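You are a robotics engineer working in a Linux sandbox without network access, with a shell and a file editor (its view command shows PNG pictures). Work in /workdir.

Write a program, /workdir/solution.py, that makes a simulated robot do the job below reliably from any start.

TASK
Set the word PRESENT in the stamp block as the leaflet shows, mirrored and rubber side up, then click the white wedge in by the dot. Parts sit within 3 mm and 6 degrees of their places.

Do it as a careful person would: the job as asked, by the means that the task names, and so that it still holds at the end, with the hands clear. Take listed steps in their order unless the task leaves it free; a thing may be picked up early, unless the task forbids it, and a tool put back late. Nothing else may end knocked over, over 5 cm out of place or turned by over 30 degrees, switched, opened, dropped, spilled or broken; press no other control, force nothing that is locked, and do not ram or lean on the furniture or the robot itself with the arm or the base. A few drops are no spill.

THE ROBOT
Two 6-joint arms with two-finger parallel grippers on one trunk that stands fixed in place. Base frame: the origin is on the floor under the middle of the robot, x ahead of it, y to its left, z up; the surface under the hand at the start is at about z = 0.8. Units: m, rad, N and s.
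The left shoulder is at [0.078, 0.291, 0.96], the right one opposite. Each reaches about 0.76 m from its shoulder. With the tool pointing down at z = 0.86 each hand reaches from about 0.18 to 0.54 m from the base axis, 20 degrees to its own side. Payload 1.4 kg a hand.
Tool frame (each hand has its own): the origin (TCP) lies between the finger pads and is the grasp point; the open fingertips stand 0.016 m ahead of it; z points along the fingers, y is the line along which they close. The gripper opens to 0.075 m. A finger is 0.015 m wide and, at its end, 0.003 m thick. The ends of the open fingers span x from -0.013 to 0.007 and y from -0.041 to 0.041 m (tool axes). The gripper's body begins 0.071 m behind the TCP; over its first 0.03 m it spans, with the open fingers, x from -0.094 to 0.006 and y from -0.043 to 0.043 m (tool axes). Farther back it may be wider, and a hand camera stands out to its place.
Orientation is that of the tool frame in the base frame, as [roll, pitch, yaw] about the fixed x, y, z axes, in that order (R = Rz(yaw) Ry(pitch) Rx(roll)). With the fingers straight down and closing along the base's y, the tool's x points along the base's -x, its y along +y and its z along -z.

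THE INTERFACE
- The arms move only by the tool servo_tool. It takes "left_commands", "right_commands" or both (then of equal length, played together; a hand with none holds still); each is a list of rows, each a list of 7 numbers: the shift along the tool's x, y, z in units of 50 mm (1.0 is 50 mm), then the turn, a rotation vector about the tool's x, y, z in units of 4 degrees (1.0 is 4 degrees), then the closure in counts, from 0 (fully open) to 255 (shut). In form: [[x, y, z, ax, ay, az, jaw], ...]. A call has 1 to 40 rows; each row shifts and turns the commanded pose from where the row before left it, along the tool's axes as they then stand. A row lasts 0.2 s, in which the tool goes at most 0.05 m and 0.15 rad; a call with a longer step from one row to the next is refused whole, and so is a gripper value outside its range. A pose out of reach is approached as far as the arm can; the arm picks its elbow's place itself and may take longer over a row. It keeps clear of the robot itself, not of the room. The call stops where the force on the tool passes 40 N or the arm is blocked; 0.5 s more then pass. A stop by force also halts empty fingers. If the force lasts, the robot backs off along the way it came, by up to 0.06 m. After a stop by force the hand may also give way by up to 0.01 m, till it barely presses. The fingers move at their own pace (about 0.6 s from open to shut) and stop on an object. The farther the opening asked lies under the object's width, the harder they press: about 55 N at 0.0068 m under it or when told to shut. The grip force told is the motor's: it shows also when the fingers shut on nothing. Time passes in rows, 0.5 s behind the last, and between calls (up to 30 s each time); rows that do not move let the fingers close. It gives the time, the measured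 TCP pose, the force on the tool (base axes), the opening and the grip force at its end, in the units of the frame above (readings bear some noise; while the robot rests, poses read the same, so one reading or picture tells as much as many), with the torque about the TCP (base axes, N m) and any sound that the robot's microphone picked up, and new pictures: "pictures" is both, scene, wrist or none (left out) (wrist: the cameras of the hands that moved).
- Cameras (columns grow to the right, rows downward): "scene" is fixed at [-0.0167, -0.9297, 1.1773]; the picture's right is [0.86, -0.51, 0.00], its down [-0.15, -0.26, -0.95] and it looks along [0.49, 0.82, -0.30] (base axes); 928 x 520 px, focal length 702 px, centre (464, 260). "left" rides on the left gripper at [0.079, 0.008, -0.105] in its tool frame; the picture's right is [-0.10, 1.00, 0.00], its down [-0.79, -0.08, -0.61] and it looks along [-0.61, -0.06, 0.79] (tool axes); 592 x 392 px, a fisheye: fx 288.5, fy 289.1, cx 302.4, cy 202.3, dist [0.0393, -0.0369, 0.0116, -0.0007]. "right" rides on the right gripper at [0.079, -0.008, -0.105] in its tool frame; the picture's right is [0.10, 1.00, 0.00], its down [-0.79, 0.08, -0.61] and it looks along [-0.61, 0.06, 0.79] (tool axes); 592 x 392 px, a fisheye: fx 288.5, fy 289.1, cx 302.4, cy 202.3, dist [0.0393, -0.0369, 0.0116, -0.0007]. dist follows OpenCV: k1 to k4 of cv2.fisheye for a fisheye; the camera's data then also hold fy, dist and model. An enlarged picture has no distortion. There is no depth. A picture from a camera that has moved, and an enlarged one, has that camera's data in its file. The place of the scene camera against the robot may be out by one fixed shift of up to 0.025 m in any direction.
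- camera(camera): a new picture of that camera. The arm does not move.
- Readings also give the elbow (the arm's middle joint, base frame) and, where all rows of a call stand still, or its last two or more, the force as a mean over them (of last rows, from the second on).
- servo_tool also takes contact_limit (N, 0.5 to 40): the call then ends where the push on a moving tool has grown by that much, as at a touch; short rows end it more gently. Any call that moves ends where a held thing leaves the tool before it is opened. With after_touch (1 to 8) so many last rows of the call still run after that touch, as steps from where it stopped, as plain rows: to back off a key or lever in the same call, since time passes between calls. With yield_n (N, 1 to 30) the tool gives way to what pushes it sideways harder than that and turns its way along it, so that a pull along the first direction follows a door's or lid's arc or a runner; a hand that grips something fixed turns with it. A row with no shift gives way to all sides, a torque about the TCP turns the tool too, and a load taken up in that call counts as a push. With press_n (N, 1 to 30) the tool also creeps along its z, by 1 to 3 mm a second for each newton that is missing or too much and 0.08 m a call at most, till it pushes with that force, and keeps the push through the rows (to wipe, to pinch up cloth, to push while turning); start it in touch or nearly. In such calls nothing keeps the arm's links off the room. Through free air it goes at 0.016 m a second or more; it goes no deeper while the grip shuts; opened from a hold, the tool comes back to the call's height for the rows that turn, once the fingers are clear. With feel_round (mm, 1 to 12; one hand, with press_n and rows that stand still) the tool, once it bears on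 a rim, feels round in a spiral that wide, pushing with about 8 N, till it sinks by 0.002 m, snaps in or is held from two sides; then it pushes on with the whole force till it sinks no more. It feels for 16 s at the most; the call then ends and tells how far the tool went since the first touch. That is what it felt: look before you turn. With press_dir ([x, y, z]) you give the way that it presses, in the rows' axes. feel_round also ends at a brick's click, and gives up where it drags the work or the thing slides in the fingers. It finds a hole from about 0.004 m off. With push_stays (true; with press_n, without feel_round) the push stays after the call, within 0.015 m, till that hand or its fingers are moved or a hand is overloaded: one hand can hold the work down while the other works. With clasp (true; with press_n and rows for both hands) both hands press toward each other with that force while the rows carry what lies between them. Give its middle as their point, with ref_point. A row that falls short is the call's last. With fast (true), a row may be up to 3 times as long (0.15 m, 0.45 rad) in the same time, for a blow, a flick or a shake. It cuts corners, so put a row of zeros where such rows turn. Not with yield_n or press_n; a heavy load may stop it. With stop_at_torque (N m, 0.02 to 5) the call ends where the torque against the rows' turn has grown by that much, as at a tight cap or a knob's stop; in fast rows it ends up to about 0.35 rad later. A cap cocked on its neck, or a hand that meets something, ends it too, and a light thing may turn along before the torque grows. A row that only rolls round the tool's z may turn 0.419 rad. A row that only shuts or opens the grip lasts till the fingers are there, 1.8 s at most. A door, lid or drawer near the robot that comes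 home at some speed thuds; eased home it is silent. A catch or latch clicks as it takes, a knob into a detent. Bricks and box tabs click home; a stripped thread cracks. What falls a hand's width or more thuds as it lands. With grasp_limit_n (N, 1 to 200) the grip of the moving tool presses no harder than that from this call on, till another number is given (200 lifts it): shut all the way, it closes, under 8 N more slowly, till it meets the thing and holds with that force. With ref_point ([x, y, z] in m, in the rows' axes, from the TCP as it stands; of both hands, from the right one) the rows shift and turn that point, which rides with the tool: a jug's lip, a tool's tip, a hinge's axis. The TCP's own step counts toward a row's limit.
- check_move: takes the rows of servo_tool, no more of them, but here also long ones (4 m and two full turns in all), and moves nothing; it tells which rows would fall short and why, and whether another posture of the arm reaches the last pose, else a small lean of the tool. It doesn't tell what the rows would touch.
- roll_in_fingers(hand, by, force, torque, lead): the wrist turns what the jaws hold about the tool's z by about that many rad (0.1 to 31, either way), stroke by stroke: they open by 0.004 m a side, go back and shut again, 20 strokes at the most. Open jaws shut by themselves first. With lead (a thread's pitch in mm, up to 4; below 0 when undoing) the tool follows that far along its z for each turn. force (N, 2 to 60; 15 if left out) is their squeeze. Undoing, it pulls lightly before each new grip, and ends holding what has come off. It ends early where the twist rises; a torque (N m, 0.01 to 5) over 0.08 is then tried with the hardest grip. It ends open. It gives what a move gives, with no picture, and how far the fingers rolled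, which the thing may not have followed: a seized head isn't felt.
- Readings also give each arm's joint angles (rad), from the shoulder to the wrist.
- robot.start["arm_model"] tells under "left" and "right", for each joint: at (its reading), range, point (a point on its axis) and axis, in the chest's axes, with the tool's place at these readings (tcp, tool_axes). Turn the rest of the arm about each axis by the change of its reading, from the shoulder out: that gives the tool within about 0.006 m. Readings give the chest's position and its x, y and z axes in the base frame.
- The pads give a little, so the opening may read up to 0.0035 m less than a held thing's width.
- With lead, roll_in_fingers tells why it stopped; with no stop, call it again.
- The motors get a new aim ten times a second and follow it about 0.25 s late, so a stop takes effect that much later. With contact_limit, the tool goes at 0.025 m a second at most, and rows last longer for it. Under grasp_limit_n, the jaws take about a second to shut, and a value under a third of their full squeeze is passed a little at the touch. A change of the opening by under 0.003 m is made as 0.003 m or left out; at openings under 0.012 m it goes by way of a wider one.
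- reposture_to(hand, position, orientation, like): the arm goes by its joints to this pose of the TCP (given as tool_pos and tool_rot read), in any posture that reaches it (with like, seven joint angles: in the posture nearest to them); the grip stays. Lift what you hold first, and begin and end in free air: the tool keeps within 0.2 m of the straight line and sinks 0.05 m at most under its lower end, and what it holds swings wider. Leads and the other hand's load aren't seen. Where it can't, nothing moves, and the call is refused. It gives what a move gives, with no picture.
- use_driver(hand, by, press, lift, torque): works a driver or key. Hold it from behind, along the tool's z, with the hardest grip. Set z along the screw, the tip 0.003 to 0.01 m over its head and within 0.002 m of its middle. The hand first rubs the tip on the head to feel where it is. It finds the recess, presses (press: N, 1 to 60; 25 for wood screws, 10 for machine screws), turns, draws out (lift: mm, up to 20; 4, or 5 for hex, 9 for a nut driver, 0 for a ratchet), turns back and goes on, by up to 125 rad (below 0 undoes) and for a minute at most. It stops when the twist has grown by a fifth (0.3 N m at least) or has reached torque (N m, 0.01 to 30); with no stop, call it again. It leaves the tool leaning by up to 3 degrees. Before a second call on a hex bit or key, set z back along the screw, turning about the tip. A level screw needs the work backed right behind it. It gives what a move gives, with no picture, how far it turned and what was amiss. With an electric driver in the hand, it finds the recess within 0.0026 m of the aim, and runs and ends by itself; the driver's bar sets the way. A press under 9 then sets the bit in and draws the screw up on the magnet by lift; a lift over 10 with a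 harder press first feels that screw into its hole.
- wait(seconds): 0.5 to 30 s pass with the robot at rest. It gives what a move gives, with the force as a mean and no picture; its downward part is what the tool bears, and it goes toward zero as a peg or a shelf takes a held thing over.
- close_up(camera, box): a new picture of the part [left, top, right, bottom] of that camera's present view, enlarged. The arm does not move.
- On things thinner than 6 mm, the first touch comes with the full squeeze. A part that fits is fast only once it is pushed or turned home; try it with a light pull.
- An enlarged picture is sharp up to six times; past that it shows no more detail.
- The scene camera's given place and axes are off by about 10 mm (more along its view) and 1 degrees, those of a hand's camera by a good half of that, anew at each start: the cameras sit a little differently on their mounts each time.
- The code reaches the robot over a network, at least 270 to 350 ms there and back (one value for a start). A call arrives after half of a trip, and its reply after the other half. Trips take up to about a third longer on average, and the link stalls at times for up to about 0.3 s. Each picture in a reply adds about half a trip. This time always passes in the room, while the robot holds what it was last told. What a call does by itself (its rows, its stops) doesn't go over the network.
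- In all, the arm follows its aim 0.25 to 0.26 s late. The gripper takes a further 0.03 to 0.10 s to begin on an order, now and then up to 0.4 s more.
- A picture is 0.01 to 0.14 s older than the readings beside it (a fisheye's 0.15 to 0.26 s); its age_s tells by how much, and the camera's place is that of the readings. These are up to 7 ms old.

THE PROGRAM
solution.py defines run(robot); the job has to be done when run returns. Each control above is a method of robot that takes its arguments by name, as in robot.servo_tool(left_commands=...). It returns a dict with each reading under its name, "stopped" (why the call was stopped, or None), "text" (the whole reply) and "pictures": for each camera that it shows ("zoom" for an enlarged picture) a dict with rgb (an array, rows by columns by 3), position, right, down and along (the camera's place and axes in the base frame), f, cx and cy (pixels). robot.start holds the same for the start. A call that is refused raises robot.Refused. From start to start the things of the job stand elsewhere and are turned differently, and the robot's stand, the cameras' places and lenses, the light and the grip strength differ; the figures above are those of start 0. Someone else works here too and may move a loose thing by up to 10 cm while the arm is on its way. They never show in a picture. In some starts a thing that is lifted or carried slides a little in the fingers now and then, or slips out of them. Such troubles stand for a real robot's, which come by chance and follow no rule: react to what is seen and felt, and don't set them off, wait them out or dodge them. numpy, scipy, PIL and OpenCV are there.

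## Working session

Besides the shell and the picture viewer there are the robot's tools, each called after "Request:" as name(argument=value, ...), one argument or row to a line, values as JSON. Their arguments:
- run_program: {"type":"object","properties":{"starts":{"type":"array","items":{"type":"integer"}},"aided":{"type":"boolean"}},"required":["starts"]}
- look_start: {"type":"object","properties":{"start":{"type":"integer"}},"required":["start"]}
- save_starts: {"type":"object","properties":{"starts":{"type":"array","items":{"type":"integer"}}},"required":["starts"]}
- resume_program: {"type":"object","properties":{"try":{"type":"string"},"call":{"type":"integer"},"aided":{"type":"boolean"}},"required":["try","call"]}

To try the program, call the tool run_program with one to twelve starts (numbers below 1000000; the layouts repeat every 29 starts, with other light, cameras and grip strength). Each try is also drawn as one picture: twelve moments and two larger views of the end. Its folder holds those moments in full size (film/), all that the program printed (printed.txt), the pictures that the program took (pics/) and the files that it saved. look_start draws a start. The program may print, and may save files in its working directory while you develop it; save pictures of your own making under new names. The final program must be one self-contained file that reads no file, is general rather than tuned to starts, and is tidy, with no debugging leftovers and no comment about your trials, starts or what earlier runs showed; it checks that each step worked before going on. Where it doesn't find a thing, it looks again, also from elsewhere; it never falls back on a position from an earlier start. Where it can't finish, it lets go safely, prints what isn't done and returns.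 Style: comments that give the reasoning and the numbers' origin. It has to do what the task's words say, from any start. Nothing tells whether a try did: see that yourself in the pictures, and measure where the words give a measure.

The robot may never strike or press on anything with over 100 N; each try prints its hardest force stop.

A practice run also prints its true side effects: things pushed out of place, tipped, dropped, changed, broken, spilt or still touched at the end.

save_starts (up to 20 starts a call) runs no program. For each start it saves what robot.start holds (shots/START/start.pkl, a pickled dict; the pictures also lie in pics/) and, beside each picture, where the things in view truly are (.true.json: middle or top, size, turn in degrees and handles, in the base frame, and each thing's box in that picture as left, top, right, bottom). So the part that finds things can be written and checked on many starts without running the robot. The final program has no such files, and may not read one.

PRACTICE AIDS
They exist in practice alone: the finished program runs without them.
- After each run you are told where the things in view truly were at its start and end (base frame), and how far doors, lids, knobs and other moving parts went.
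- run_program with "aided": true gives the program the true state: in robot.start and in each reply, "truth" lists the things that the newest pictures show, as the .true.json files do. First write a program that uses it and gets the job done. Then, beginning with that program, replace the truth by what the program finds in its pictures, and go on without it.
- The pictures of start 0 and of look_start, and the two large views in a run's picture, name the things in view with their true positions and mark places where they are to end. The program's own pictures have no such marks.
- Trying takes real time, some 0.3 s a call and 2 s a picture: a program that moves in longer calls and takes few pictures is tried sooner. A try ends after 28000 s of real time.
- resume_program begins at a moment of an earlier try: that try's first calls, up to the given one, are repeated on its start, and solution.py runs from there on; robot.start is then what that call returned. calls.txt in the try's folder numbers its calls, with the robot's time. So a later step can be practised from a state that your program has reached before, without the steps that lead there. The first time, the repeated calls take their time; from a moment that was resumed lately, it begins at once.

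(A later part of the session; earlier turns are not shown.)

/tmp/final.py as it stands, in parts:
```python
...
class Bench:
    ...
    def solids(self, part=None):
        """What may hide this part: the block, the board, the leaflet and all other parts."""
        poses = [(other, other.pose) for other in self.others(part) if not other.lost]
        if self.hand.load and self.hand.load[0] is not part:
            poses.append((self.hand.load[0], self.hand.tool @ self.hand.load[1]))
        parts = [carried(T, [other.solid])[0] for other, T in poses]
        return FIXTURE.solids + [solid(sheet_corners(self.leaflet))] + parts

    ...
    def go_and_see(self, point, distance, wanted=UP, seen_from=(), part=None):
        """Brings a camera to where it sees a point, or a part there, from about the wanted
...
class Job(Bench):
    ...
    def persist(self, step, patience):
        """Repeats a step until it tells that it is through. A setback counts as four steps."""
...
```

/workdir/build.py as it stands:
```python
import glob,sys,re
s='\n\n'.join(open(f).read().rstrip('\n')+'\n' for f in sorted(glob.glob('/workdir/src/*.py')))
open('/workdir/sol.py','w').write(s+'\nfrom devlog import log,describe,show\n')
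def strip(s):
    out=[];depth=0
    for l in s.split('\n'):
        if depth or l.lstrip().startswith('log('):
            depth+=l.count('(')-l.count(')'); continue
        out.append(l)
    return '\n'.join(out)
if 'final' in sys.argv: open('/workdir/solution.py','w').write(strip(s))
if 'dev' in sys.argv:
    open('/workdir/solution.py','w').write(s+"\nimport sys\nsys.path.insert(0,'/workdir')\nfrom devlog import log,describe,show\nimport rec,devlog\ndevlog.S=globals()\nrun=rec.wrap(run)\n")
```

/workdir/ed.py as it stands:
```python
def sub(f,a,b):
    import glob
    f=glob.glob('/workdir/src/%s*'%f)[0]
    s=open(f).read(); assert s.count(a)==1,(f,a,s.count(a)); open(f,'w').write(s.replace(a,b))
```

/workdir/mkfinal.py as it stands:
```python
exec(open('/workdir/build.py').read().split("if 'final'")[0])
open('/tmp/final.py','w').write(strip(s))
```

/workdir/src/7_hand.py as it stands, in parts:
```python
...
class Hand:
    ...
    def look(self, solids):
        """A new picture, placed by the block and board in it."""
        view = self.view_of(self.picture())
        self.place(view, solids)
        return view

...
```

```bash
cd /workdir && python3 - <<'E'
from ed import sub
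sub('0','from functools import cached_property\n','from contextlib import suppress\nfrom functools import cached_property\n')
sub('9','''            eyes = []
            for distance in (0.26, 0.22, 0.18, 0.18):
                self.go_and_see(np.zeros(3), distance, seen_from=eyes, hands=[hand])
                eyes.append(hand.look(self.solids()).eye)
''','''            eyes = []
            with suppress(Setback):                # it may not reach that near
                for distance in (0.26, 0.22, 0.18, 0.18):
                    self.go_and_see(np.zeros(3), distance, seen_from=eyes, hands=[hand])
                    eyes.append(hand.look(self.solids()).eye)
''')
sub('9','''        job.persist(job.look_round, 12)
''','''        with suppress(Setback):                    # what it misses is sought again when its turn comes
            job.persist(job.look_round, 12)
''')
E
python3 build.py && python3 mkfinal.py && python3 lint.py /tmp/final.py; cat src/7_hand.py
```

```text
unused globals {'run'}
unused attrs set()
unknown attrs set()
long lines []
# ---------------------------------------------------------------------------------------------
# One arm with its gripper and camera
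# ---------------------------------------------------------------------------------------------

class Setback(Exception):
    """A step did not work out; the job looks again and goes on from what it finds."""


FULL_OPENING = 0.075
# A moving joint trails its command by its friction: this far (rad), as measured in slow steps.
LAG = np.array([0.0045, 0.016, 0.009, 0.0095, 0.01, 0.0068])
STIFFNESS = np.array([80, 80, 80, 15, 10, 10])     # N m to the rad, as measured by pressing on the block
# How far the readings may be out before any picture: each joint's zero, the arm's base against
# the block, and a rest at the tool that changes with the posture.
ERROR_SPREAD = np.r_[[0.035] * 6, 0.025, 0.025, 0.012, 0.01, 0.01, 0.1, [0.0015] * 3, [0.007] * 3]
# The board lies loose. Its sliding adds to those errors: a shift, and a turn about a point 0.3 m off.
SLIDE = np.diag(np.r_[[0] * 6, 1, 1, 0, 0, 0, 1 / 0.3, [0] * 6] ** 2)


class Hand:
    """Moves one arm, and learns from its pictures where that arm truly is."""

    def __init__(self, robot, side):
        self.robot, self.side = robot, side
        self.mount = nominal_mount(side)
        self.base = np.eye(4)                      # the base frame in the block's, once that is found
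        self.errors, self.covariance = np.zeros(18), np.diag(ERROR_SPREAD ** 2)
        self.dazzled = False                       # whether its camera has overexposed the board
        self.clicked = False
        self.read(robot.start)
        self.command = self.pictured = self.joints
        self.sag = np.zeros(6)                     # the middle of each joint's friction band
        self.heading = np.zeros(6)                 # to which side of that band each joint leans
        self.in_step = False                       # whether command is what the robot aims at
        self.trail = []                            # the last way that it travelled, backwards
        self.jaw = FULL_OPENING
        self.load = None                           # the held part, and its pose in the tool frame
        self.home = ik(side, pose(attitude(0, 8), (0.24, 0.33 * SIDES[side], 1.03)))

    # ----- Where the arm is

    def read(self, reply):
        self.reply = reply
        turn = Rotation.from_euler("xyz", reply[f"{self.side}_tool_rot"]).as_matrix()
        self.reading = pose(turn, reply[f"{self.side}_tool_pos"])
        self.joints = ik(self.side, self.reading)
        self.opening = reply[f"{self.side}_opening"]
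        self.clicked |= any(sound in str(reply.get("heard")) for sound in ("snap", "click"))

    def tool_at(self, q, errors=None):
        errors = self.errors if errors is None else errors
        return twist(errors[..., 6:12]) @ self.base @ fk(self.side, q + errors[..., :6]) @ twist(errors[..., 12:])

    @property
    def tool(self):
        return self.tool_at(self.joints)

    def solve(self, T):
        """The joint readings at which the tool truly stands at T."""
        base = twist(self.errors[6:12]) @ self.base
        return ik(self.side, inv(base) @ T @ inv(twist(self.errors[12:]))) - self.errors[:6]

    def clearances(self, q, room, opening, load=None):
        """The gap between the room and each ball of the arm, the hand and its load."""
        chain = links(self.side, q + self.errors[:6])
        base = twist(self.errors[6:12]) @ self.base
        balls = hand_balls(opening)
        if load:
            corners = grid((-1, 0, 1), (-1, 0, 1), (-1, 1)) * load[0].half
            balls = np.vstack([balls, np.c_[apply(load[1], corners), np.zeros(len(corners))]])
        groups = [(self.tool_at(q), balls)] + [(base @ chain[k], group) for k, group in ARM_BALLS.items()]
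        points = np.concatenate([apply(T, group[:, :3]) for T, group in groups], -2)
        return room.gaps(points) - np.concatenate([group[:, 3] for _, group in groups])

    def strain(self, T, room, opening, lift=0.03):
        """A cost of tool poses: nil with room all round, infinite where the arm cannot stand or
        cannot rise straight up by lift."""
        q = self.solve(T)
        slack = np.minimum(joint_room(q), joint_room(self.solve(pose(p=lift * UP) @ T)))
        cost = np.full(len(T), np.inf)
        # 0.05 rad leave room for the friction band and for small corrections.
        ok = np.flatnonzero(slack > 0.05)
        for chunk in np.array_split(ok, len(ok) // 1500 + 1) if len(ok) else []:
            gaps = self.clearances(q[chunk], room, opening)
            cost[chunk] = np.where(gaps.min(1) > 0.001, 0.25 * (ramp(gaps, 0.008, 0) ** 2).sum(1), np.inf)
        return cost + ramp(slack, 0.2, 0.05) ** 2

    # ----- Seeing

    def view_of(self, picture):
        fingers = carried(inv(self.mount), finger_solids(self.opening))
        return View(picture, self.tool @ self.mount, fingers)

    def picture(self):
        return self.robot.camera(camera=self.side)["pictures"][self.side]

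    def look(self, solids):
        """A new picture, placed by the block and board in it."""
        view = self.view_of(self.picture())
        self.place(view, solids)
        return view

    def place(self, view, solids):
        """Fits a view to the block and lets a Kalman filter put the misfit down to the arm's errors."""
        kept = np.r_[np.ones(12), [np.exp(-norm(self.joints - self.pictured) / 0.5) * 0.9] * 6]
        self.errors = self.errors * kept
        self.covariance = self.covariance * np.outer(kept, kept) + np.diag((1 - kept ** 2) * ERROR_SPREAD ** 2)
        self.pictured = self.joints
        view.pose = self.tool @ self.mount
        view.balance()
        slopes = untwist(self.tool_at(self.joints, self.errors + 1e-5 * np.eye(18)) @ inv(self.tool)).T * 1e5
        unsure = np.trace((slopes @ self.covariance @ slopes.T)[:3, :3]) > 0.008 ** 2
        # If no fit holds close by, the board may have been knocked aside; that takes better proof.
        fits = [(False, True, 0), (True, True, 0), (True, True, 0.015), (False, False, 0)]
        if unsure:     # a dazzled view shows little but the block, so to start from, it needs most of that
            rim = FIXTURE.edges[FIXTURE.names == "rim", :3]
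            fits = [] if view.dazzled and view.sees(rim).mean() < 0.8 else fits[1:2]
        for rough, ends, slid in fits:
            covariance = self.covariance + slid ** 2 * SLIDE
            before = slopes @ covariance @ slopes.T
            shift, after, share = fit_fixture(view, before, solids, rough, ends)
            if share > (0.85 if slid else 0.68):
                gain = covariance @ slopes.T @ np.linalg.inv(before)
                self.errors = self.errors + gain @ untwist(inv(shift))
                self.covariance = covariance - gain @ (before - after) @ gain.T
                view.pose, view.placed = inv(shift) @ view.pose, True
                self.dazzled |= view.dazzled
                break
        log("  place", self.side, "dazzled" * int(view.dazzled), *(["share %.2f" % share, "rough" * rough + "long" * (not ends) + "SLID" * bool(slid), (untwist(inv(self.tool) @ shift @ self.tool) * 1e3).round(1)] if fits else ["no fit"]))
        return view.placed

    def enlarge(self, view, point, size):
        """A close-up of size (m) across round a point of the view just taken."""
        half = int(np.clip(view.scale(point) * size * 500, 48, 190))
        limit = np.array(view.rgb.shape[1::-1]) - half
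        x, y = np.clip(view.pixels(point), half, limit).astype(int).tolist()
        reply = self.robot.close_up(camera=self.side, box=[x - half, y - half, x + half, y + half])
        zoom = View(reply["pictures"]["zoom"], view.pose, view.fingers)
        zoom.board_colour = view.board_colour
        return zoom

    # ----- Moving

    def rows(self, commands):
        T = fk(self.side, np.vstack([self.command, commands]))
        steps = untwist(inv(T[:-1]) @ T[1:])
        jaw = round(255 * (1 - self.jaw / FULL_OPENING))
        return np.c_[steps[:, :3] / 0.05, np.degrees(steps[:, 3:]) / 4, np.full(len(steps), jaw)].tolist()

    def send(self, commands, **options):
        """Plays joint commands, a row each. A stop ends it with a Setback."""
        for first in range(0, len(commands), 40):
            batch = commands[first:first + 40]
            try:
                self.read(self.robot.servo_tool(**{f"{self.side}_commands": self.rows(batch)}, **options))
            except self.robot.Refused as refusal:
                raise Setback(f"a move was refused: {refusal}") from None
            self.command = batch[-1]
            if "out of reach" in self.reply["text"]:
                self.in_step = False
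            if self.reply["stopped"]:
                self.rest()
                raise Setback(f"the {self.side} arm stopped: {self.reply['stopped']}")

    def rest(self):
        """After the robot has moved by its own rules, its aim is only known to be near the reading."""
        self.command, self.heading, self.in_step = self.joints, np.zeros(6), False

    def get_in_step(self):
        """Rows are relative, so in free air the aim is set anew by an absolute move on the spot."""
        q = np.clip(self.command, JOINT_LOW + 0.02, JOINT_HIGH - 0.02)
        T = fk(self.side, q)
        try:
            self.read(self.robot.reposture_to(
                hand=self.side, position=T[:3, 3].tolist(), like=self.reply[f"{self.side}_joint angles"],
                orientation=Rotation.from_matrix(T[:3, :3]).as_euler("xyz").tolist()))
            self.command, self.in_step = q, True
        except self.robot.Refused:
            pass

    def between(self, a, b, step):
        """Joint angles from a (left out) to b, at most step apart at the tool. The tool turns
        accordingly slowly, and never by the 0.15 rad that a row is allowed."""
        T = fk(self.side, np.linspace(a, b, 9))
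        moves = untwist(inv(T[:-1]) @ T[1:])
        count = 8 * max(norm(moves[:, :3], axis=1).max() / step, norm(moves[:, 3:], axis=1).max() / min(0.13, 6 * step))
        return np.linspace(a, b, int(count) + 2)[1:]

    def follow(self, path, step=0.04, free=True):
        """Goes through joint readings, each command leading its joint by the friction band. A move
        in free air also shows where the middle of that band lies."""
        commands, start, expected = [self.command], self.joints, self.joints
        for q in path:
            self.heading = np.clip(self.heading + (q - start) / 0.0015, -1, 1)
            command = np.clip(q + self.sag + LAG * self.heading, JOINT_LOW + 0.015, JOINT_HIGH - 0.015)
            if len(commands) > 1 and step > 0.02:  # the arm trails by a row, and would cut the corner
                commands.append(commands[-1])
            commands.extend(self.between(commands[-1], command, step))
            start, expected = q, np.clip(expected, command - self.sag - LAG, command - self.sag + LAG)
        # A gentle end and a row at rest, or the soft arm would still swing in the next picture.
        self.send([*commands[1:-1], *self.between(*commands[-2:], 0.008), commands[-1]])
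        log("  follow", ((self.joints - expected) * 1e3).round(), (self.sag * 1e3).round(), free, self.in_step)
        if free and self.in_step:                  # each landing scatters, so it is believed only a little
            self.sag += 0.15 * (expected - self.joints).clip(-0.015, 0.015)

    def straight(self, T, step=0.012, free=True):
        """Moves the tool along a line to T, which has to lie close by."""
        start = self.tool
        move = untwist(inv(start) @ T)
        shares = np.linspace(0, 1, int(norm(move[:3]) / 0.012) + 2)[1:]
        path = self.solve(start @ twist(shares[:, None] * move))
        if joint_room(path).min() < -0.1 or norm(move[3:]) > rad(35):
            raise Setback("a pose is out of reach")
        self.follow(path, step, free)

    def settle(self, T, tolerance, free=True):
        """Corrects until the fingertips are within tolerance (x, y, z) of their place at T.
        Each move lands up to 2 mm off by chance, so a third correction would be no better."""
        for _ in range(2):
            miss = (self.tool - T)[:3] @ [0, 0, 0.012, 1]
            log("  settle", (miss * 1e3).round(1))
            if (np.abs(miss) > tolerance).any():
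                self.straight(T, free=free)

    def push(self, tip, forces):
        """With a point of the tool that already touches, pushes with one force after the other
        and eases off again. Each joint is aimed just as far ahead as its spring needs for that
        force: an aim straight below the tool would also push sideways, by up to a third."""
        slopes = (apply(self.tool_at(self.joints + 1e-5 * np.eye(6)), [tip])[:, 0] - apply(self.tool, [tip])) * 1e5
        commands = [self.command]
        for aim in [*(self.command + forces @ slopes.T / STIFFNESS), self.command]:
            commands += [*self.between(commands[-1], aim, 0.012), aim]
        self.send(commands[1:])

    def way_out(self, T, height, room, opening):
        """The shift that lifts the tool from T by height, within the plane between the fingers:
        upright if there is room, else aslant, as under the leaning leaflet."""
        upward = UP - T[:3, 1] * T[2, 1]
        upward = upward / upward[2] if upward[2] > 0.5 else UP
        shifts = height * (upward + np.outer((0, 0.35, -0.35, 0.7, -0.7), unit(np.cross(T[:3, 1], UP))))
        q = self.solve(pose(p=shifts[:, None] * np.linspace(0, 1, 5)[:, None]) @ T)
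        gaps = self.clearances(q.reshape(-1, 6), room, opening, self.load).reshape(len(shifts), 5, -1)
        lack = (np.minimum(gaps[:, :1], 0.01) - gaps).max((1, 2))      # of 1 cm, or of what there is at T
        return shifts[(lack + 0.001 * np.array([0, 1, 1, 2, 2]) + 0.1 * (-joint_room(q).min(1)).clip(0)).argmin()]

    def rise(self, height, room):
        """Lifts the hand, as far as the joints allow."""
        shift = self.way_out(self.tool, height, room, self.opening)
        path = self.solve(pose(p=np.linspace(0, 1, 5)[1:, None] * shift) @ self.tool)
        path = path[path[:, 2] > 0.3]
        if len(path):
            self.follow(np.clip(path, JOINT_LOW + 0.02, JOINT_HIGH - 0.02), 0.015)

    def set_jaw(self, opening):
        self.jaw = min(opening, FULL_OPENING)
        self.send([self.command] * 2)

    def is_empty(self):
        """Whether the fingers have shut on nothing: no part is thinner than 14 mm."""
        return self.opening < 0.008

    def route(self, goal, room, opening, margin):
        """The shortest of some simple joint paths to the goal that keeps this far from the room, if any."""
        start, s = self.joints, SIDES[self.side]

        def shifted(q, shift):
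            moved = self.solve(pose(p=shift) @ self.tool_at(q))
            return np.clip(moved if moved[2] > 0.3 else q, JOINT_LOW + 0.03, JOINT_HIGH - 0.03)

        def keeps_clear(a, b):
            key = a.tobytes() + b.tobytes()
            if key not in known:
                qs = np.vstack([a, self.between(a, b, 0.012)])
                tools, needed = self.tool_at(qs)[:, :3, 3], margin
                for place, there in ends:          # near the ends, no more room is asked than there is
                    needed = np.minimum(needed, there - 0.003 + margin * norm(tools - place, axis=1)[:, None] / 0.075)
                known[key] = (self.clearances(qs, room, opening, self.load) > needed).all()
            return known[key]

        known = {}
        ends = [(self.tool_at(q)[:3, 3], self.clearances(q, room, opening, self.load)) for q in (start, goal)]
        # An end is left or reached from above, along the leaflet's slope, or from beside the leaflet.
        shifts = [0.03 * UP, 0.07 * UP, 0.12 * UP, (0.025, 0, 0.04),
                  (0, 0.04, 0.005), (0.01, 0.08, 0.03), (-0.05, 0.02, 0.02)]
        exits, entries = ([[]] + [[q] for q in (shifted(end, shift) for shift in shifts) if keeps_clear(end, q)]
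                          for end in (start, goal))
        exits += [self.trail[:k + 1] for k in range(1, len(self.trail))]          # or the way it came
        # Between the ends it goes directly, by a place high over the board, by an arc or by its home.
        places = [(-0.1, 0.06 * s, 0.12), (-0.08, 0, 0.16), (-0.15, 0.02 * s, 0.2), (-0.04, -0.05 * s, 0.12)]
        high = self.solve(pose(attitude(-25 * s, np.array([15, 25, 25, 25])), places))
        middles = [[], *([q] for q in high if joint_room(q) > 0.03)]
        middles += [[shifted((start + goal) / 2, 0.06 * UP)], [self.home]]
        paths = [[start] + out + middle + into + [goal] for out, middle, into in product(exits, middles, entries)]
        for path in sorted(paths, key=lambda path: norm(np.diff(path, axis=0), axis=1).sum()):
            if all(map(keeps_clear, path, path[1:])):
                return path[1:]
        return None

    def travel(self, goal, room):
        """Goes to the goal with 15 mm to spare all round or, failing that, slowly with 6."""
        if joint_room(goal) < -0.05:
            raise Setback("a pose is out of reach")
        if not self.in_step:
            self.get_in_step()
        for margin, step in ((0.015, 0.04), (0.006, 0.021)):
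            path = self.route(goal, room, self.opening if self.load else self.jaw, margin)
            if path:
                self.trail = [self.joints, *path][::-1]
                return self.follow(path, step)
        raise Setback(f"the {self.side} arm has no free way")
```

```bash
cd /workdir && cat src/8_plan.py; cat src/6_room.py
```

```text
# ---------------------------------------------------------------------------------------------
# Planning grasps
# ---------------------------------------------------------------------------------------------

GRASP_STEP = rad(5)
SPARE_OPENING = 0.016                              # 8 mm beside each finger on the way down
INSERT_DEPTH = 0.007                               # deep enough for the slot to guide a part that is let go
INSERT_GAP = 0.007                                 # to its neighbour: along the slot, pictures may be 3 mm out
# Turns about the closing line, in grasp steps, from which a part let go still falls onto the face
# that was meant, and their costs. Even the wedge on its narrow foot tips over only at 20 degrees.
ASKEW = [(0, 0.0), (1, 0.3), (-1, 0.3), (2, 0.9), (-2, 0.9)]


class Grasps:
    """All the tool's orientations in a part's frame: the line that it closes along, which way
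    round, and its turn about that line. Lines 0 to 2 are the part's axes; further ones serve to
    fetch it by its edges from where no hand can stand square to it."""

    def __init__(self, part, oblique):
        turns, widths = [], []
        for line in [*np.eye(3), *oblique]:
            z = unit(np.cross(line, np.eye(3)[np.abs(line).argmin()]))
            about = Rotation.from_rotvec(np.outer(np.arange(72) * GRASP_STEP, line)).as_matrix()
            turns += [about @ np.c_[np.cross(y, z), y, z] for y in (line, -line)]
            widths.append(np.ptp(part.skin @ line))
        self.turns, self.widths = np.vstack(turns), np.array(widths)
        self.lines = np.repeat(np.arange(len(widths)), 144)


def tilt_of(R):
    """How far the fingers lean toward the camera's side, in degrees."""
    return np.degrees(np.arctan2(-R[..., 2, 0], -R[..., 2, 2]))


def usable(R):
    """Whether the tool may stand so by the table: beyond -40 degrees its heel touches, beyond 55
    its camera. Nor may its fingers close more steeply than on a part that leans."""
    return (np.abs(tilt_of(R) - 7.5) < 48) & (np.abs(R[..., 2, 1]) < 0.75)


def overhang(part, T, tool):
    """How far the fingers stand out past a part in the slot toward its neighbour, counting them
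    as high as that one's body reaches."""
    edges = apply(tool, np.vstack([segment((0.006, 0, 0.0165), (0.007, 0, -0.012), 0.001),
                                   segment((-0.006, 0, 0.0165), (-0.027, 0, -0.012), 0.001)])[:, :3])
    return np.where(edges[..., 2] < 0.013, edges[..., 1], -1).max(-1) - apply(T, part.skin)[..., 1].max(-1)


def grasp_pose(part, T, turn, width, start=None):
    """The tool's pose, turned as given in the part's frame, that takes a part at T by its top
    11 mm or so; and how far the fingertips then reach below that top. The pads start over the
    part's middle, or at start (part's frame), and are drawn up from there."""
    heights = apply(T, part.skin)[..., 2]
    top, bottom = heights.max(-1), heights.min(-1)
    tips = np.vstack([(TIP + [0, y, 0]) * [1, s, 1] for s in (1, -1) for y in (width / 2, (width + SPARE_OPENING) / 2)])
    tool = T @ pose(turn, turn @ [0.002, 0, -0.01] if start is None else start)
    corners = apply(tool, tips)
    under = np.max([ground(corners + offset) for offset in grid((-0.002, 0.002), (-0.002, 0.002), [0])], 0)
    wanted = bottom + np.clip(top - bottom - 0.011, 0, 0.012)
    # The tips stay 3.5 mm off the ground, or just 2 where a part stands out little from the slot.
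    under += np.clip(top[..., None] - under - 0.007, 0.002, 0.0035)
    rise = np.maximum(wanted - corners[..., 2].min(-1), (under - corners[..., 2]).max(-1)).clip(0)
    upward = UP - tool[..., :3, 1] * tool[..., 2:3, 1]             # within the plane between the fingers
    tool[..., :3, 3] += upward * (rise / upward[..., 2])[..., None]
    # In the slot they keep to the part's free side: its neighbour is as wide, and would catch them.
    across = (ground(T[..., :3, 3]) == SLOT_Z) & (np.abs(tool[..., 0, 1]) > 0.9)
    if across.any():
        tool[..., 1, 3] -= across * np.clip(overhang(part, T, tool) + 0.001, 0, 0.005)
    return tool, top - corners[..., 2].min(-1) - rise


def grasp_costs(hand, part, grasps, poses, room):
    """The cost of each grasp for a part at each of the poses."""
    R = poses[:, None, :3, :3] @ grasps.turns
    costs = np.full(R.shape[:2], np.inf)
    for line, width in enumerate(grasps.widths):
        which, grasp = np.nonzero(usable(R) & (grasps.lines == line))
        if len(which):
            tools, depth = grasp_pose(part, poses[which], grasps.turns[grasp], width)
            blind = hidden((tools @ hand.mount)[:, :3, 3], poses[which, :3, 3], [room.sheet], 0.004)
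            costs[which, grasp] = (hand.strain(tools, room, width + SPARE_OPENING) + 1.5 * blind
                                   + np.where(depth > 0.0035, 2.5 * ramp(depth, 0.01, 0.0035) ** 2, np.inf)
                                   + 0.3 * ramp(np.abs(tilt_of(tools[:, :3, :3])), 15, 50) ** 2
                                   + 4 * np.abs(tools[:, 2, 1]) + 0.5 * (line == 2) + 1.5 * (line > 2))
    return costs


def slot_poses(part, y):
    """The part's poses in the slot: letter upright as seen from the robot, and for a part that is
    alike either way also half turned."""
    yaws = rad([-90, 90][:1 + part.symmetric])
    return pose(rot(2, yaws), (0, y, part.half[2] - INSERT_DEPTH))


def glare_cost(hand, part):
    """A dazzled camera makes out the stamps less well, and the white wedge hardly at all."""
    return hand.dazzled * (1.5 if part.colour else 5)


def insertion_strain(hand, part, goal, tools, room):
    """The camera must see the slot from above, so leaning toward it costs; as does each millimetre
    by which the fingers would meet the row before the part does."""
    return (hand.strain(tools, room, 2 * PART_Y + SPARE_OPENING, 0.035) + 3.5 * ramp(tilt_of(tools[:, :3, :3]), 15, 50)
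            + 600 * overhang(part, goal, tools).clip(0) + glare_cost(hand, part))


def free_places(room, count=7):
    """Well-spread places on the board with the most room round them."""
    points = grid(np.arange(-0.11, 0.051, 0.01), np.arange(-0.2, 0.201, 0.01), [BOARD_Z])
    ring = np.vstack([[0, 0, 0]] + [rot(2, np.arange(12) * np.pi / 6) @ [r, 0, 0] for r in (0.012, 0.026, 0.04, 0.055)])
    blocked = room.gaps(points[:, None] + ring + 0.006 * UP) < 0.004
    radius = np.where(blocked, norm(ring, axis=1), 0.07).min(1) + 0.01 * (1 - blocked.mean(1))
    places = []
    while len(places) < count and radius.max() > 0.025:
        places.append(points[radius.argmax()])
        radius[norm(points - places[-1], axis=1) < 0.055] = 0
    return np.array(places).reshape(-1, 3)


def repeats(tried, hand, turns, angle=22):
    """How many of the failed tries each of these orientations of a hand would about repeat."""
    cosines = [(np.einsum("gij,ij->g", turns, R) - 1) / 2 for other, R in tried if other is hand]
    return sum((cosine > np.cos(rad(angle)) for cosine in cosines), np.zeros(len(turns)))


class Plan:
    """The cheapest chain of grasps that takes a part from where it lies into the slot, by way of
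    set-downs on free places of the board where one grasp does not do."""

    def __init__(self, hands, part, y, rooms):
        self.part, self.goals = part, slot_poses(part, y)
        level = rot(2, rad(np.arange(0, 180, 15)))[..., 0] @ part.pose[:3, :3]
        level = level[np.abs(level).max(1) < 0.98]
        grasps = Grasps(part, level)
        costs = [grasp_costs(hand, part, grasps, part.pose[None], room) for hand, room in zip(hands, rooms)]
        costs = np.reshape(costs, (len(hands), -1, 144)).min((0, 2))[3:]
        grasps = Grasps(part, level[np.argsort(costs)[:4]])        # the four best oblique lines are enough
        faces = [np.eye(3)]
        if part.pose[2, 2] < 0.8:                  # it needs turning over, maybe in two goes
            faces += [rot(axis, s * np.pi / 2) for axis in ((1, 0) if part.colour else (1,)) for s in (1, -1)]
        if part.pose[2, 2] < -0.5:
            faces.append(rot(0, np.pi))
        turns = (rot(2, rad(np.arange(0, 360, 30)))[:, None] @ faces).reshape(-1, 3, 3)
        self.stops = part.settled(pose(turns, free_places(rooms[0])[:, None]).reshape(-1, 4, 4))

        take, put, insert = [], [], []
        for hand, room in zip(hands, rooms):
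            costs = grasp_costs(hand, part, grasps, np.concatenate([self.stops, part.pose[None]]), room)
            take.append(costs + glare_cost(hand, part))
            by_turn = costs[:-1].reshape(len(self.stops), -1, 72)
            put.append(np.min([np.roll(by_turn, k, 2) + extra for k, extra in ASKEW], 0).reshape(costs[:-1].shape))
            insert.append(np.full((len(self.goals), len(grasps.turns)), np.inf))
            ok = usable(grasps.turns) & (grasps.lines == 1)
            for goal, costs in zip(self.goals, insert[-1]):
                tools, _ = grasp_pose(part, goal, grasps.turns[ok], 2 * PART_Y)
                costs[ok] = insertion_strain(hand, part, goal, tools, room)
        take, put, by_goal = np.hstack(take), np.hstack(put), np.hstack(insert)
        insert = by_goal.min(0)

        # Each grasp costs 2. onward: the cost of going on with a grasp once the part is held in it.
        onward = insert
        for _ in range(4):
            self.remaining = 2 + (take[:-1] + onward).min(1)
            onward = np.minimum(insert, (put + self.remaining[:, None]).min(0))
        total = take[-1] + onward

        turns = part.pose[:3, :3] @ grasps.turns
        total += 1.5 * np.concatenate([repeats(part.tried, hand, turns) for hand in hands])
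        for _ in range(20):                        # the cheapest grasp to which a way leads
            best = total.argmin()
            if not np.isfinite(total[best]):
                break
            which, grasp = divmod(best, len(grasps.turns))
            self.hand, self.turn, self.square = hands[which], grasps.turns[grasp], grasps.lines[grasp] < 3
            self.width = grasps.widths[grasps.lines[grasp]]
            # The fingers must also sit right on the part for the way that it will stand next.
            after = (self.goals[by_goal[:, best].argmin()] if onward[best] == insert[best]
                     else self.stops[(put[:, best] + self.remaining).argmin()])
            self.start = (inv(after) @ grasp_pose(part, after, self.turn, self.width)[0])[:3, 3]
            hand, opening = self.hand, self.width + SPARE_OPENING
            self.approach = hand.way_out(self.tool(), 0.03, rooms[which], opening)
            if hand.route(hand.solve(pose(p=self.approach) @ self.tool()), rooms[which], opening, 0.006):
                log("plan", part.name, "%.2f" % total[best], hand.side, self.turn[:, 1], "tilt %.0f" % tilt_of(self.tool()[:3, :3]), self.approach * 1e3)
                return
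            total[np.concatenate([repeats([(hand, turns[grasp])], other, turns, 12) for other in hands]) > 0] = np.inf
        raise Setback(f"no grasp reaches the {part.name}")

    def tool(self):
        """The tool's pose for the first grasp, from the part's latest pose."""
        return grasp_pose(self.part, self.part.pose, self.turn, self.width, self.start)[0]

    def destination(self, held, room):
        """For the part as it truly sits in the hand: the cost of going on, whether that is straight
        into the slot, and the pose to bring it to."""
        direct = [np.inf]
        if abs(held[1, 1]) > 0.97:                 # held by the faces that meet the slot's walls
            direct = insertion_strain(self.hand, self.part, self.goals, self.goals @ inv(held), room)
        # The next grasp would not come out just as planned either, so this one is let off a little.
        options = [(np.min(direct) - 1, True, self.goals[np.argmin(direct)])]
        for k, extra in ASKEW:
            turned = inv(held)[:3, :3] @ rot(1, k * GRASP_STEP) @ held[:3, :3]
            poses = self.part.settled(self.stops @ pose(turned))
            tools = poses @ inv(held)
            ok = np.flatnonzero(usable(tools[:, :3, :3]) & np.isfinite(self.remaining))
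            if len(ok):
                costs = self.hand.strain(tools[ok], room, self.width + 0.012) + extra + self.remaining[ok]
                options.append((costs.min(), False, poses[ok[costs.argmin()]]))
        return min(options, key=lambda option: option[0])
# ---------------------------------------------------------------------------------------------
# What the arms must keep clear of
# ---------------------------------------------------------------------------------------------

TIP = grid((0.006, -0.0065), (0, 0.003), [0.016])  # a fingertip's corners; y from its inner face


def hand_balls(opening):
    """Balls (x, y, z, radius) in the tool frame that stand for the gripper and its camera. Away
    from the fingertips the radius includes room for a degree or two of error."""
    balls = []
    # Sections of a finger: z, rear x, thickness, radius.
    for z, back, thick, radius in ((0.016, -0.0065, 0.003, 0), (0.008, -0.012, 0.0045, 0), (0, -0.018, 0.006, 0),
                                   (-0.012, -0.027, 0.008, 0.001), (-0.026, -0.041, 0.013, 0.002),
                                   (-0.04, -0.057, 0.019, 0.003), (-0.051, -0.09, 0.022, 0.003)):
        xs = np.linspace(back, 0.006, 2 + int((0.006 - back) / 0.016))
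        for s in (1, -1):
            balls += [(x, s * (opening / 2 + thick), z, radius) for x in xs]
            balls += [(x, s * opening / 2, z, radius) for x in (xs[0], xs[-1])]
    balls += [(*p, 0.005) for p in grid(np.linspace(-0.092, 0.004, 5), (-0.045, -0.022, 0, 0.022, 0.045), [-0.068])]
    balls += [(*p, 0.008) for p in grid((-0.09, -0.044, 0.002), (-0.042, 0.042), [-0.09])]
    balls += [(x, y, z, 0.005) for x, z in ((0.099, -0.114), (0.082, -0.13), (0.086, -0.1)) for y in (-0.017, 0.017)]
    balls += [(x, 0, -0.116, 0.012) for x in (0.015, 0.04, 0.065)]
    balls += [(-0.044, 0, z, 0.038) for z in (-0.11, -0.14, -0.17)]
    return np.array(balls)


# Balls on the forearm and on the wrist's first link, by their place in the chain of links().
ARM_BALLS = {2: np.array([(x, 0, 0.06, 0.045) for x in (0.05, 0.1, 0.15, 0.2, 0.245)]),
             3: np.array([(0.035, 0, 0.04, 0.04), (0.074, 0, 0.06, 0.043), (0.074, 0, 0.0, 0.035)])}


def sheet_corners(leaflet):
    """The leaflet's sheet, taken as 14 mm thick so that it cannot slip between the hand's balls."""
    corners = grid((-0.006, 0.008), (-LEAFLET_HALF - 0.003, LEAFLET_HALF + 0.003), (0, LEAFLET_LENGTH))
    return apply(leaflet @ pose(rot(1, rad(30)), (LEAFLET_FOOT, 0, 0)), corners)


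class Room:
    """The surroundings as convex solids."""

    def __init__(self, parts, leaflet, base, parked):
        """parts: those that stand in the way; base: the robot's; parked: the other hand's tool pose."""
        things = [grid((BOARD_MID - BOARD_X, BOARD_MID + BOARD_X), (-BOARD_Y, BOARD_Y), (-0.1, BOARD_Z)),
                  grid((-BLOCK_X, BLOCK_X), (-BLOCK_Y, BLOCK_Y), (-0.1, 0)),
                  # The painter's things behind the board: pens and a lid close by, then a jar, then bottles.
                  grid((0.145, 0.5), (-0.6, 0.6), (-0.1, TABLE_Z + 0.02)),
                  grid((0.086, 0.5), (0.165, 0.26), (-0.1, TABLE_Z + 0.016)),
                  grid((0.135, 0.5), (0.08, 0.2), (-0.1, TABLE_Z + 0.09)),
                  grid((0.24, 0.5), (-0.6, 0.6), (-0.1, 0.25)),
                  apply(base, grid((0, 0.17), (-0.46, 0.46), (0.8, 0.9))),       # the beam that bears the arms
                  apply(parked, grid((-0.11, 0.11), (-0.07, 0.07), (-0.3, 0.03)))]
        things += [grid((-CLEAT_X, CLEAT_X), (s * SLOT_Y, s * CLEAT_Y), (-0.1, CLEAT_Z)) for s in (1, -1)]
        # A stamp's rubber is narrower than its body, so its box ends at the plate.
        things += [apply(part.pose, grid((-1, 1), (-1, 1), (-1, 0.9)) * part.half) for part in parts]
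        # The stand: its sheet, its foot plate, and the space between its two props.
        foot = grid((LEAFLET_FOOT, -LEAFLET_FOOT), (-LEAFLET_HALF, LEAFLET_HALF), (-0.1, 0.003))
        props = [(x, y, z) for x, z in ((LEAFLET_FOOT, 0), (0.03, 0.22), (-LEAFLET_FOOT, 0)) for y in (-0.135, 0.135)]
        things += [sheet_corners(leaflet), apply(leaflet, foot), apply(leaflet, props)]
        self.sheet = solid(sheet_corners(leaflet))
        self.things = [(corners.min(0) - 0.07, corners.max(0) + 0.07, solid(corners).astype(np.float32))
                       for corners in things]

    def gaps(self, points):
        """The distance of each point from the nearest solid, up to 7 cm."""
        flat = points.reshape(-1, 3).astype(np.float32)
        x, y, z = np.ascontiguousarray(flat.T)
        gaps = np.minimum(z - TABLE_Z, 0.07)
        for low, high, planes in self.things:
            near = np.flatnonzero((x > low[0]) & (x < high[0]) & (y > low[1]) & (y < high[1]) & (z < high[2]))
            beyond = planes[:, :3] @ flat[near].T + planes[:, 3:]
            gaps[near] = np.minimum(gaps[near], norm(beyond.clip(0), axis=0) + beyond.max(0).clip(None, 0))
        return gaps.reshape(points.shape[:-1])
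```

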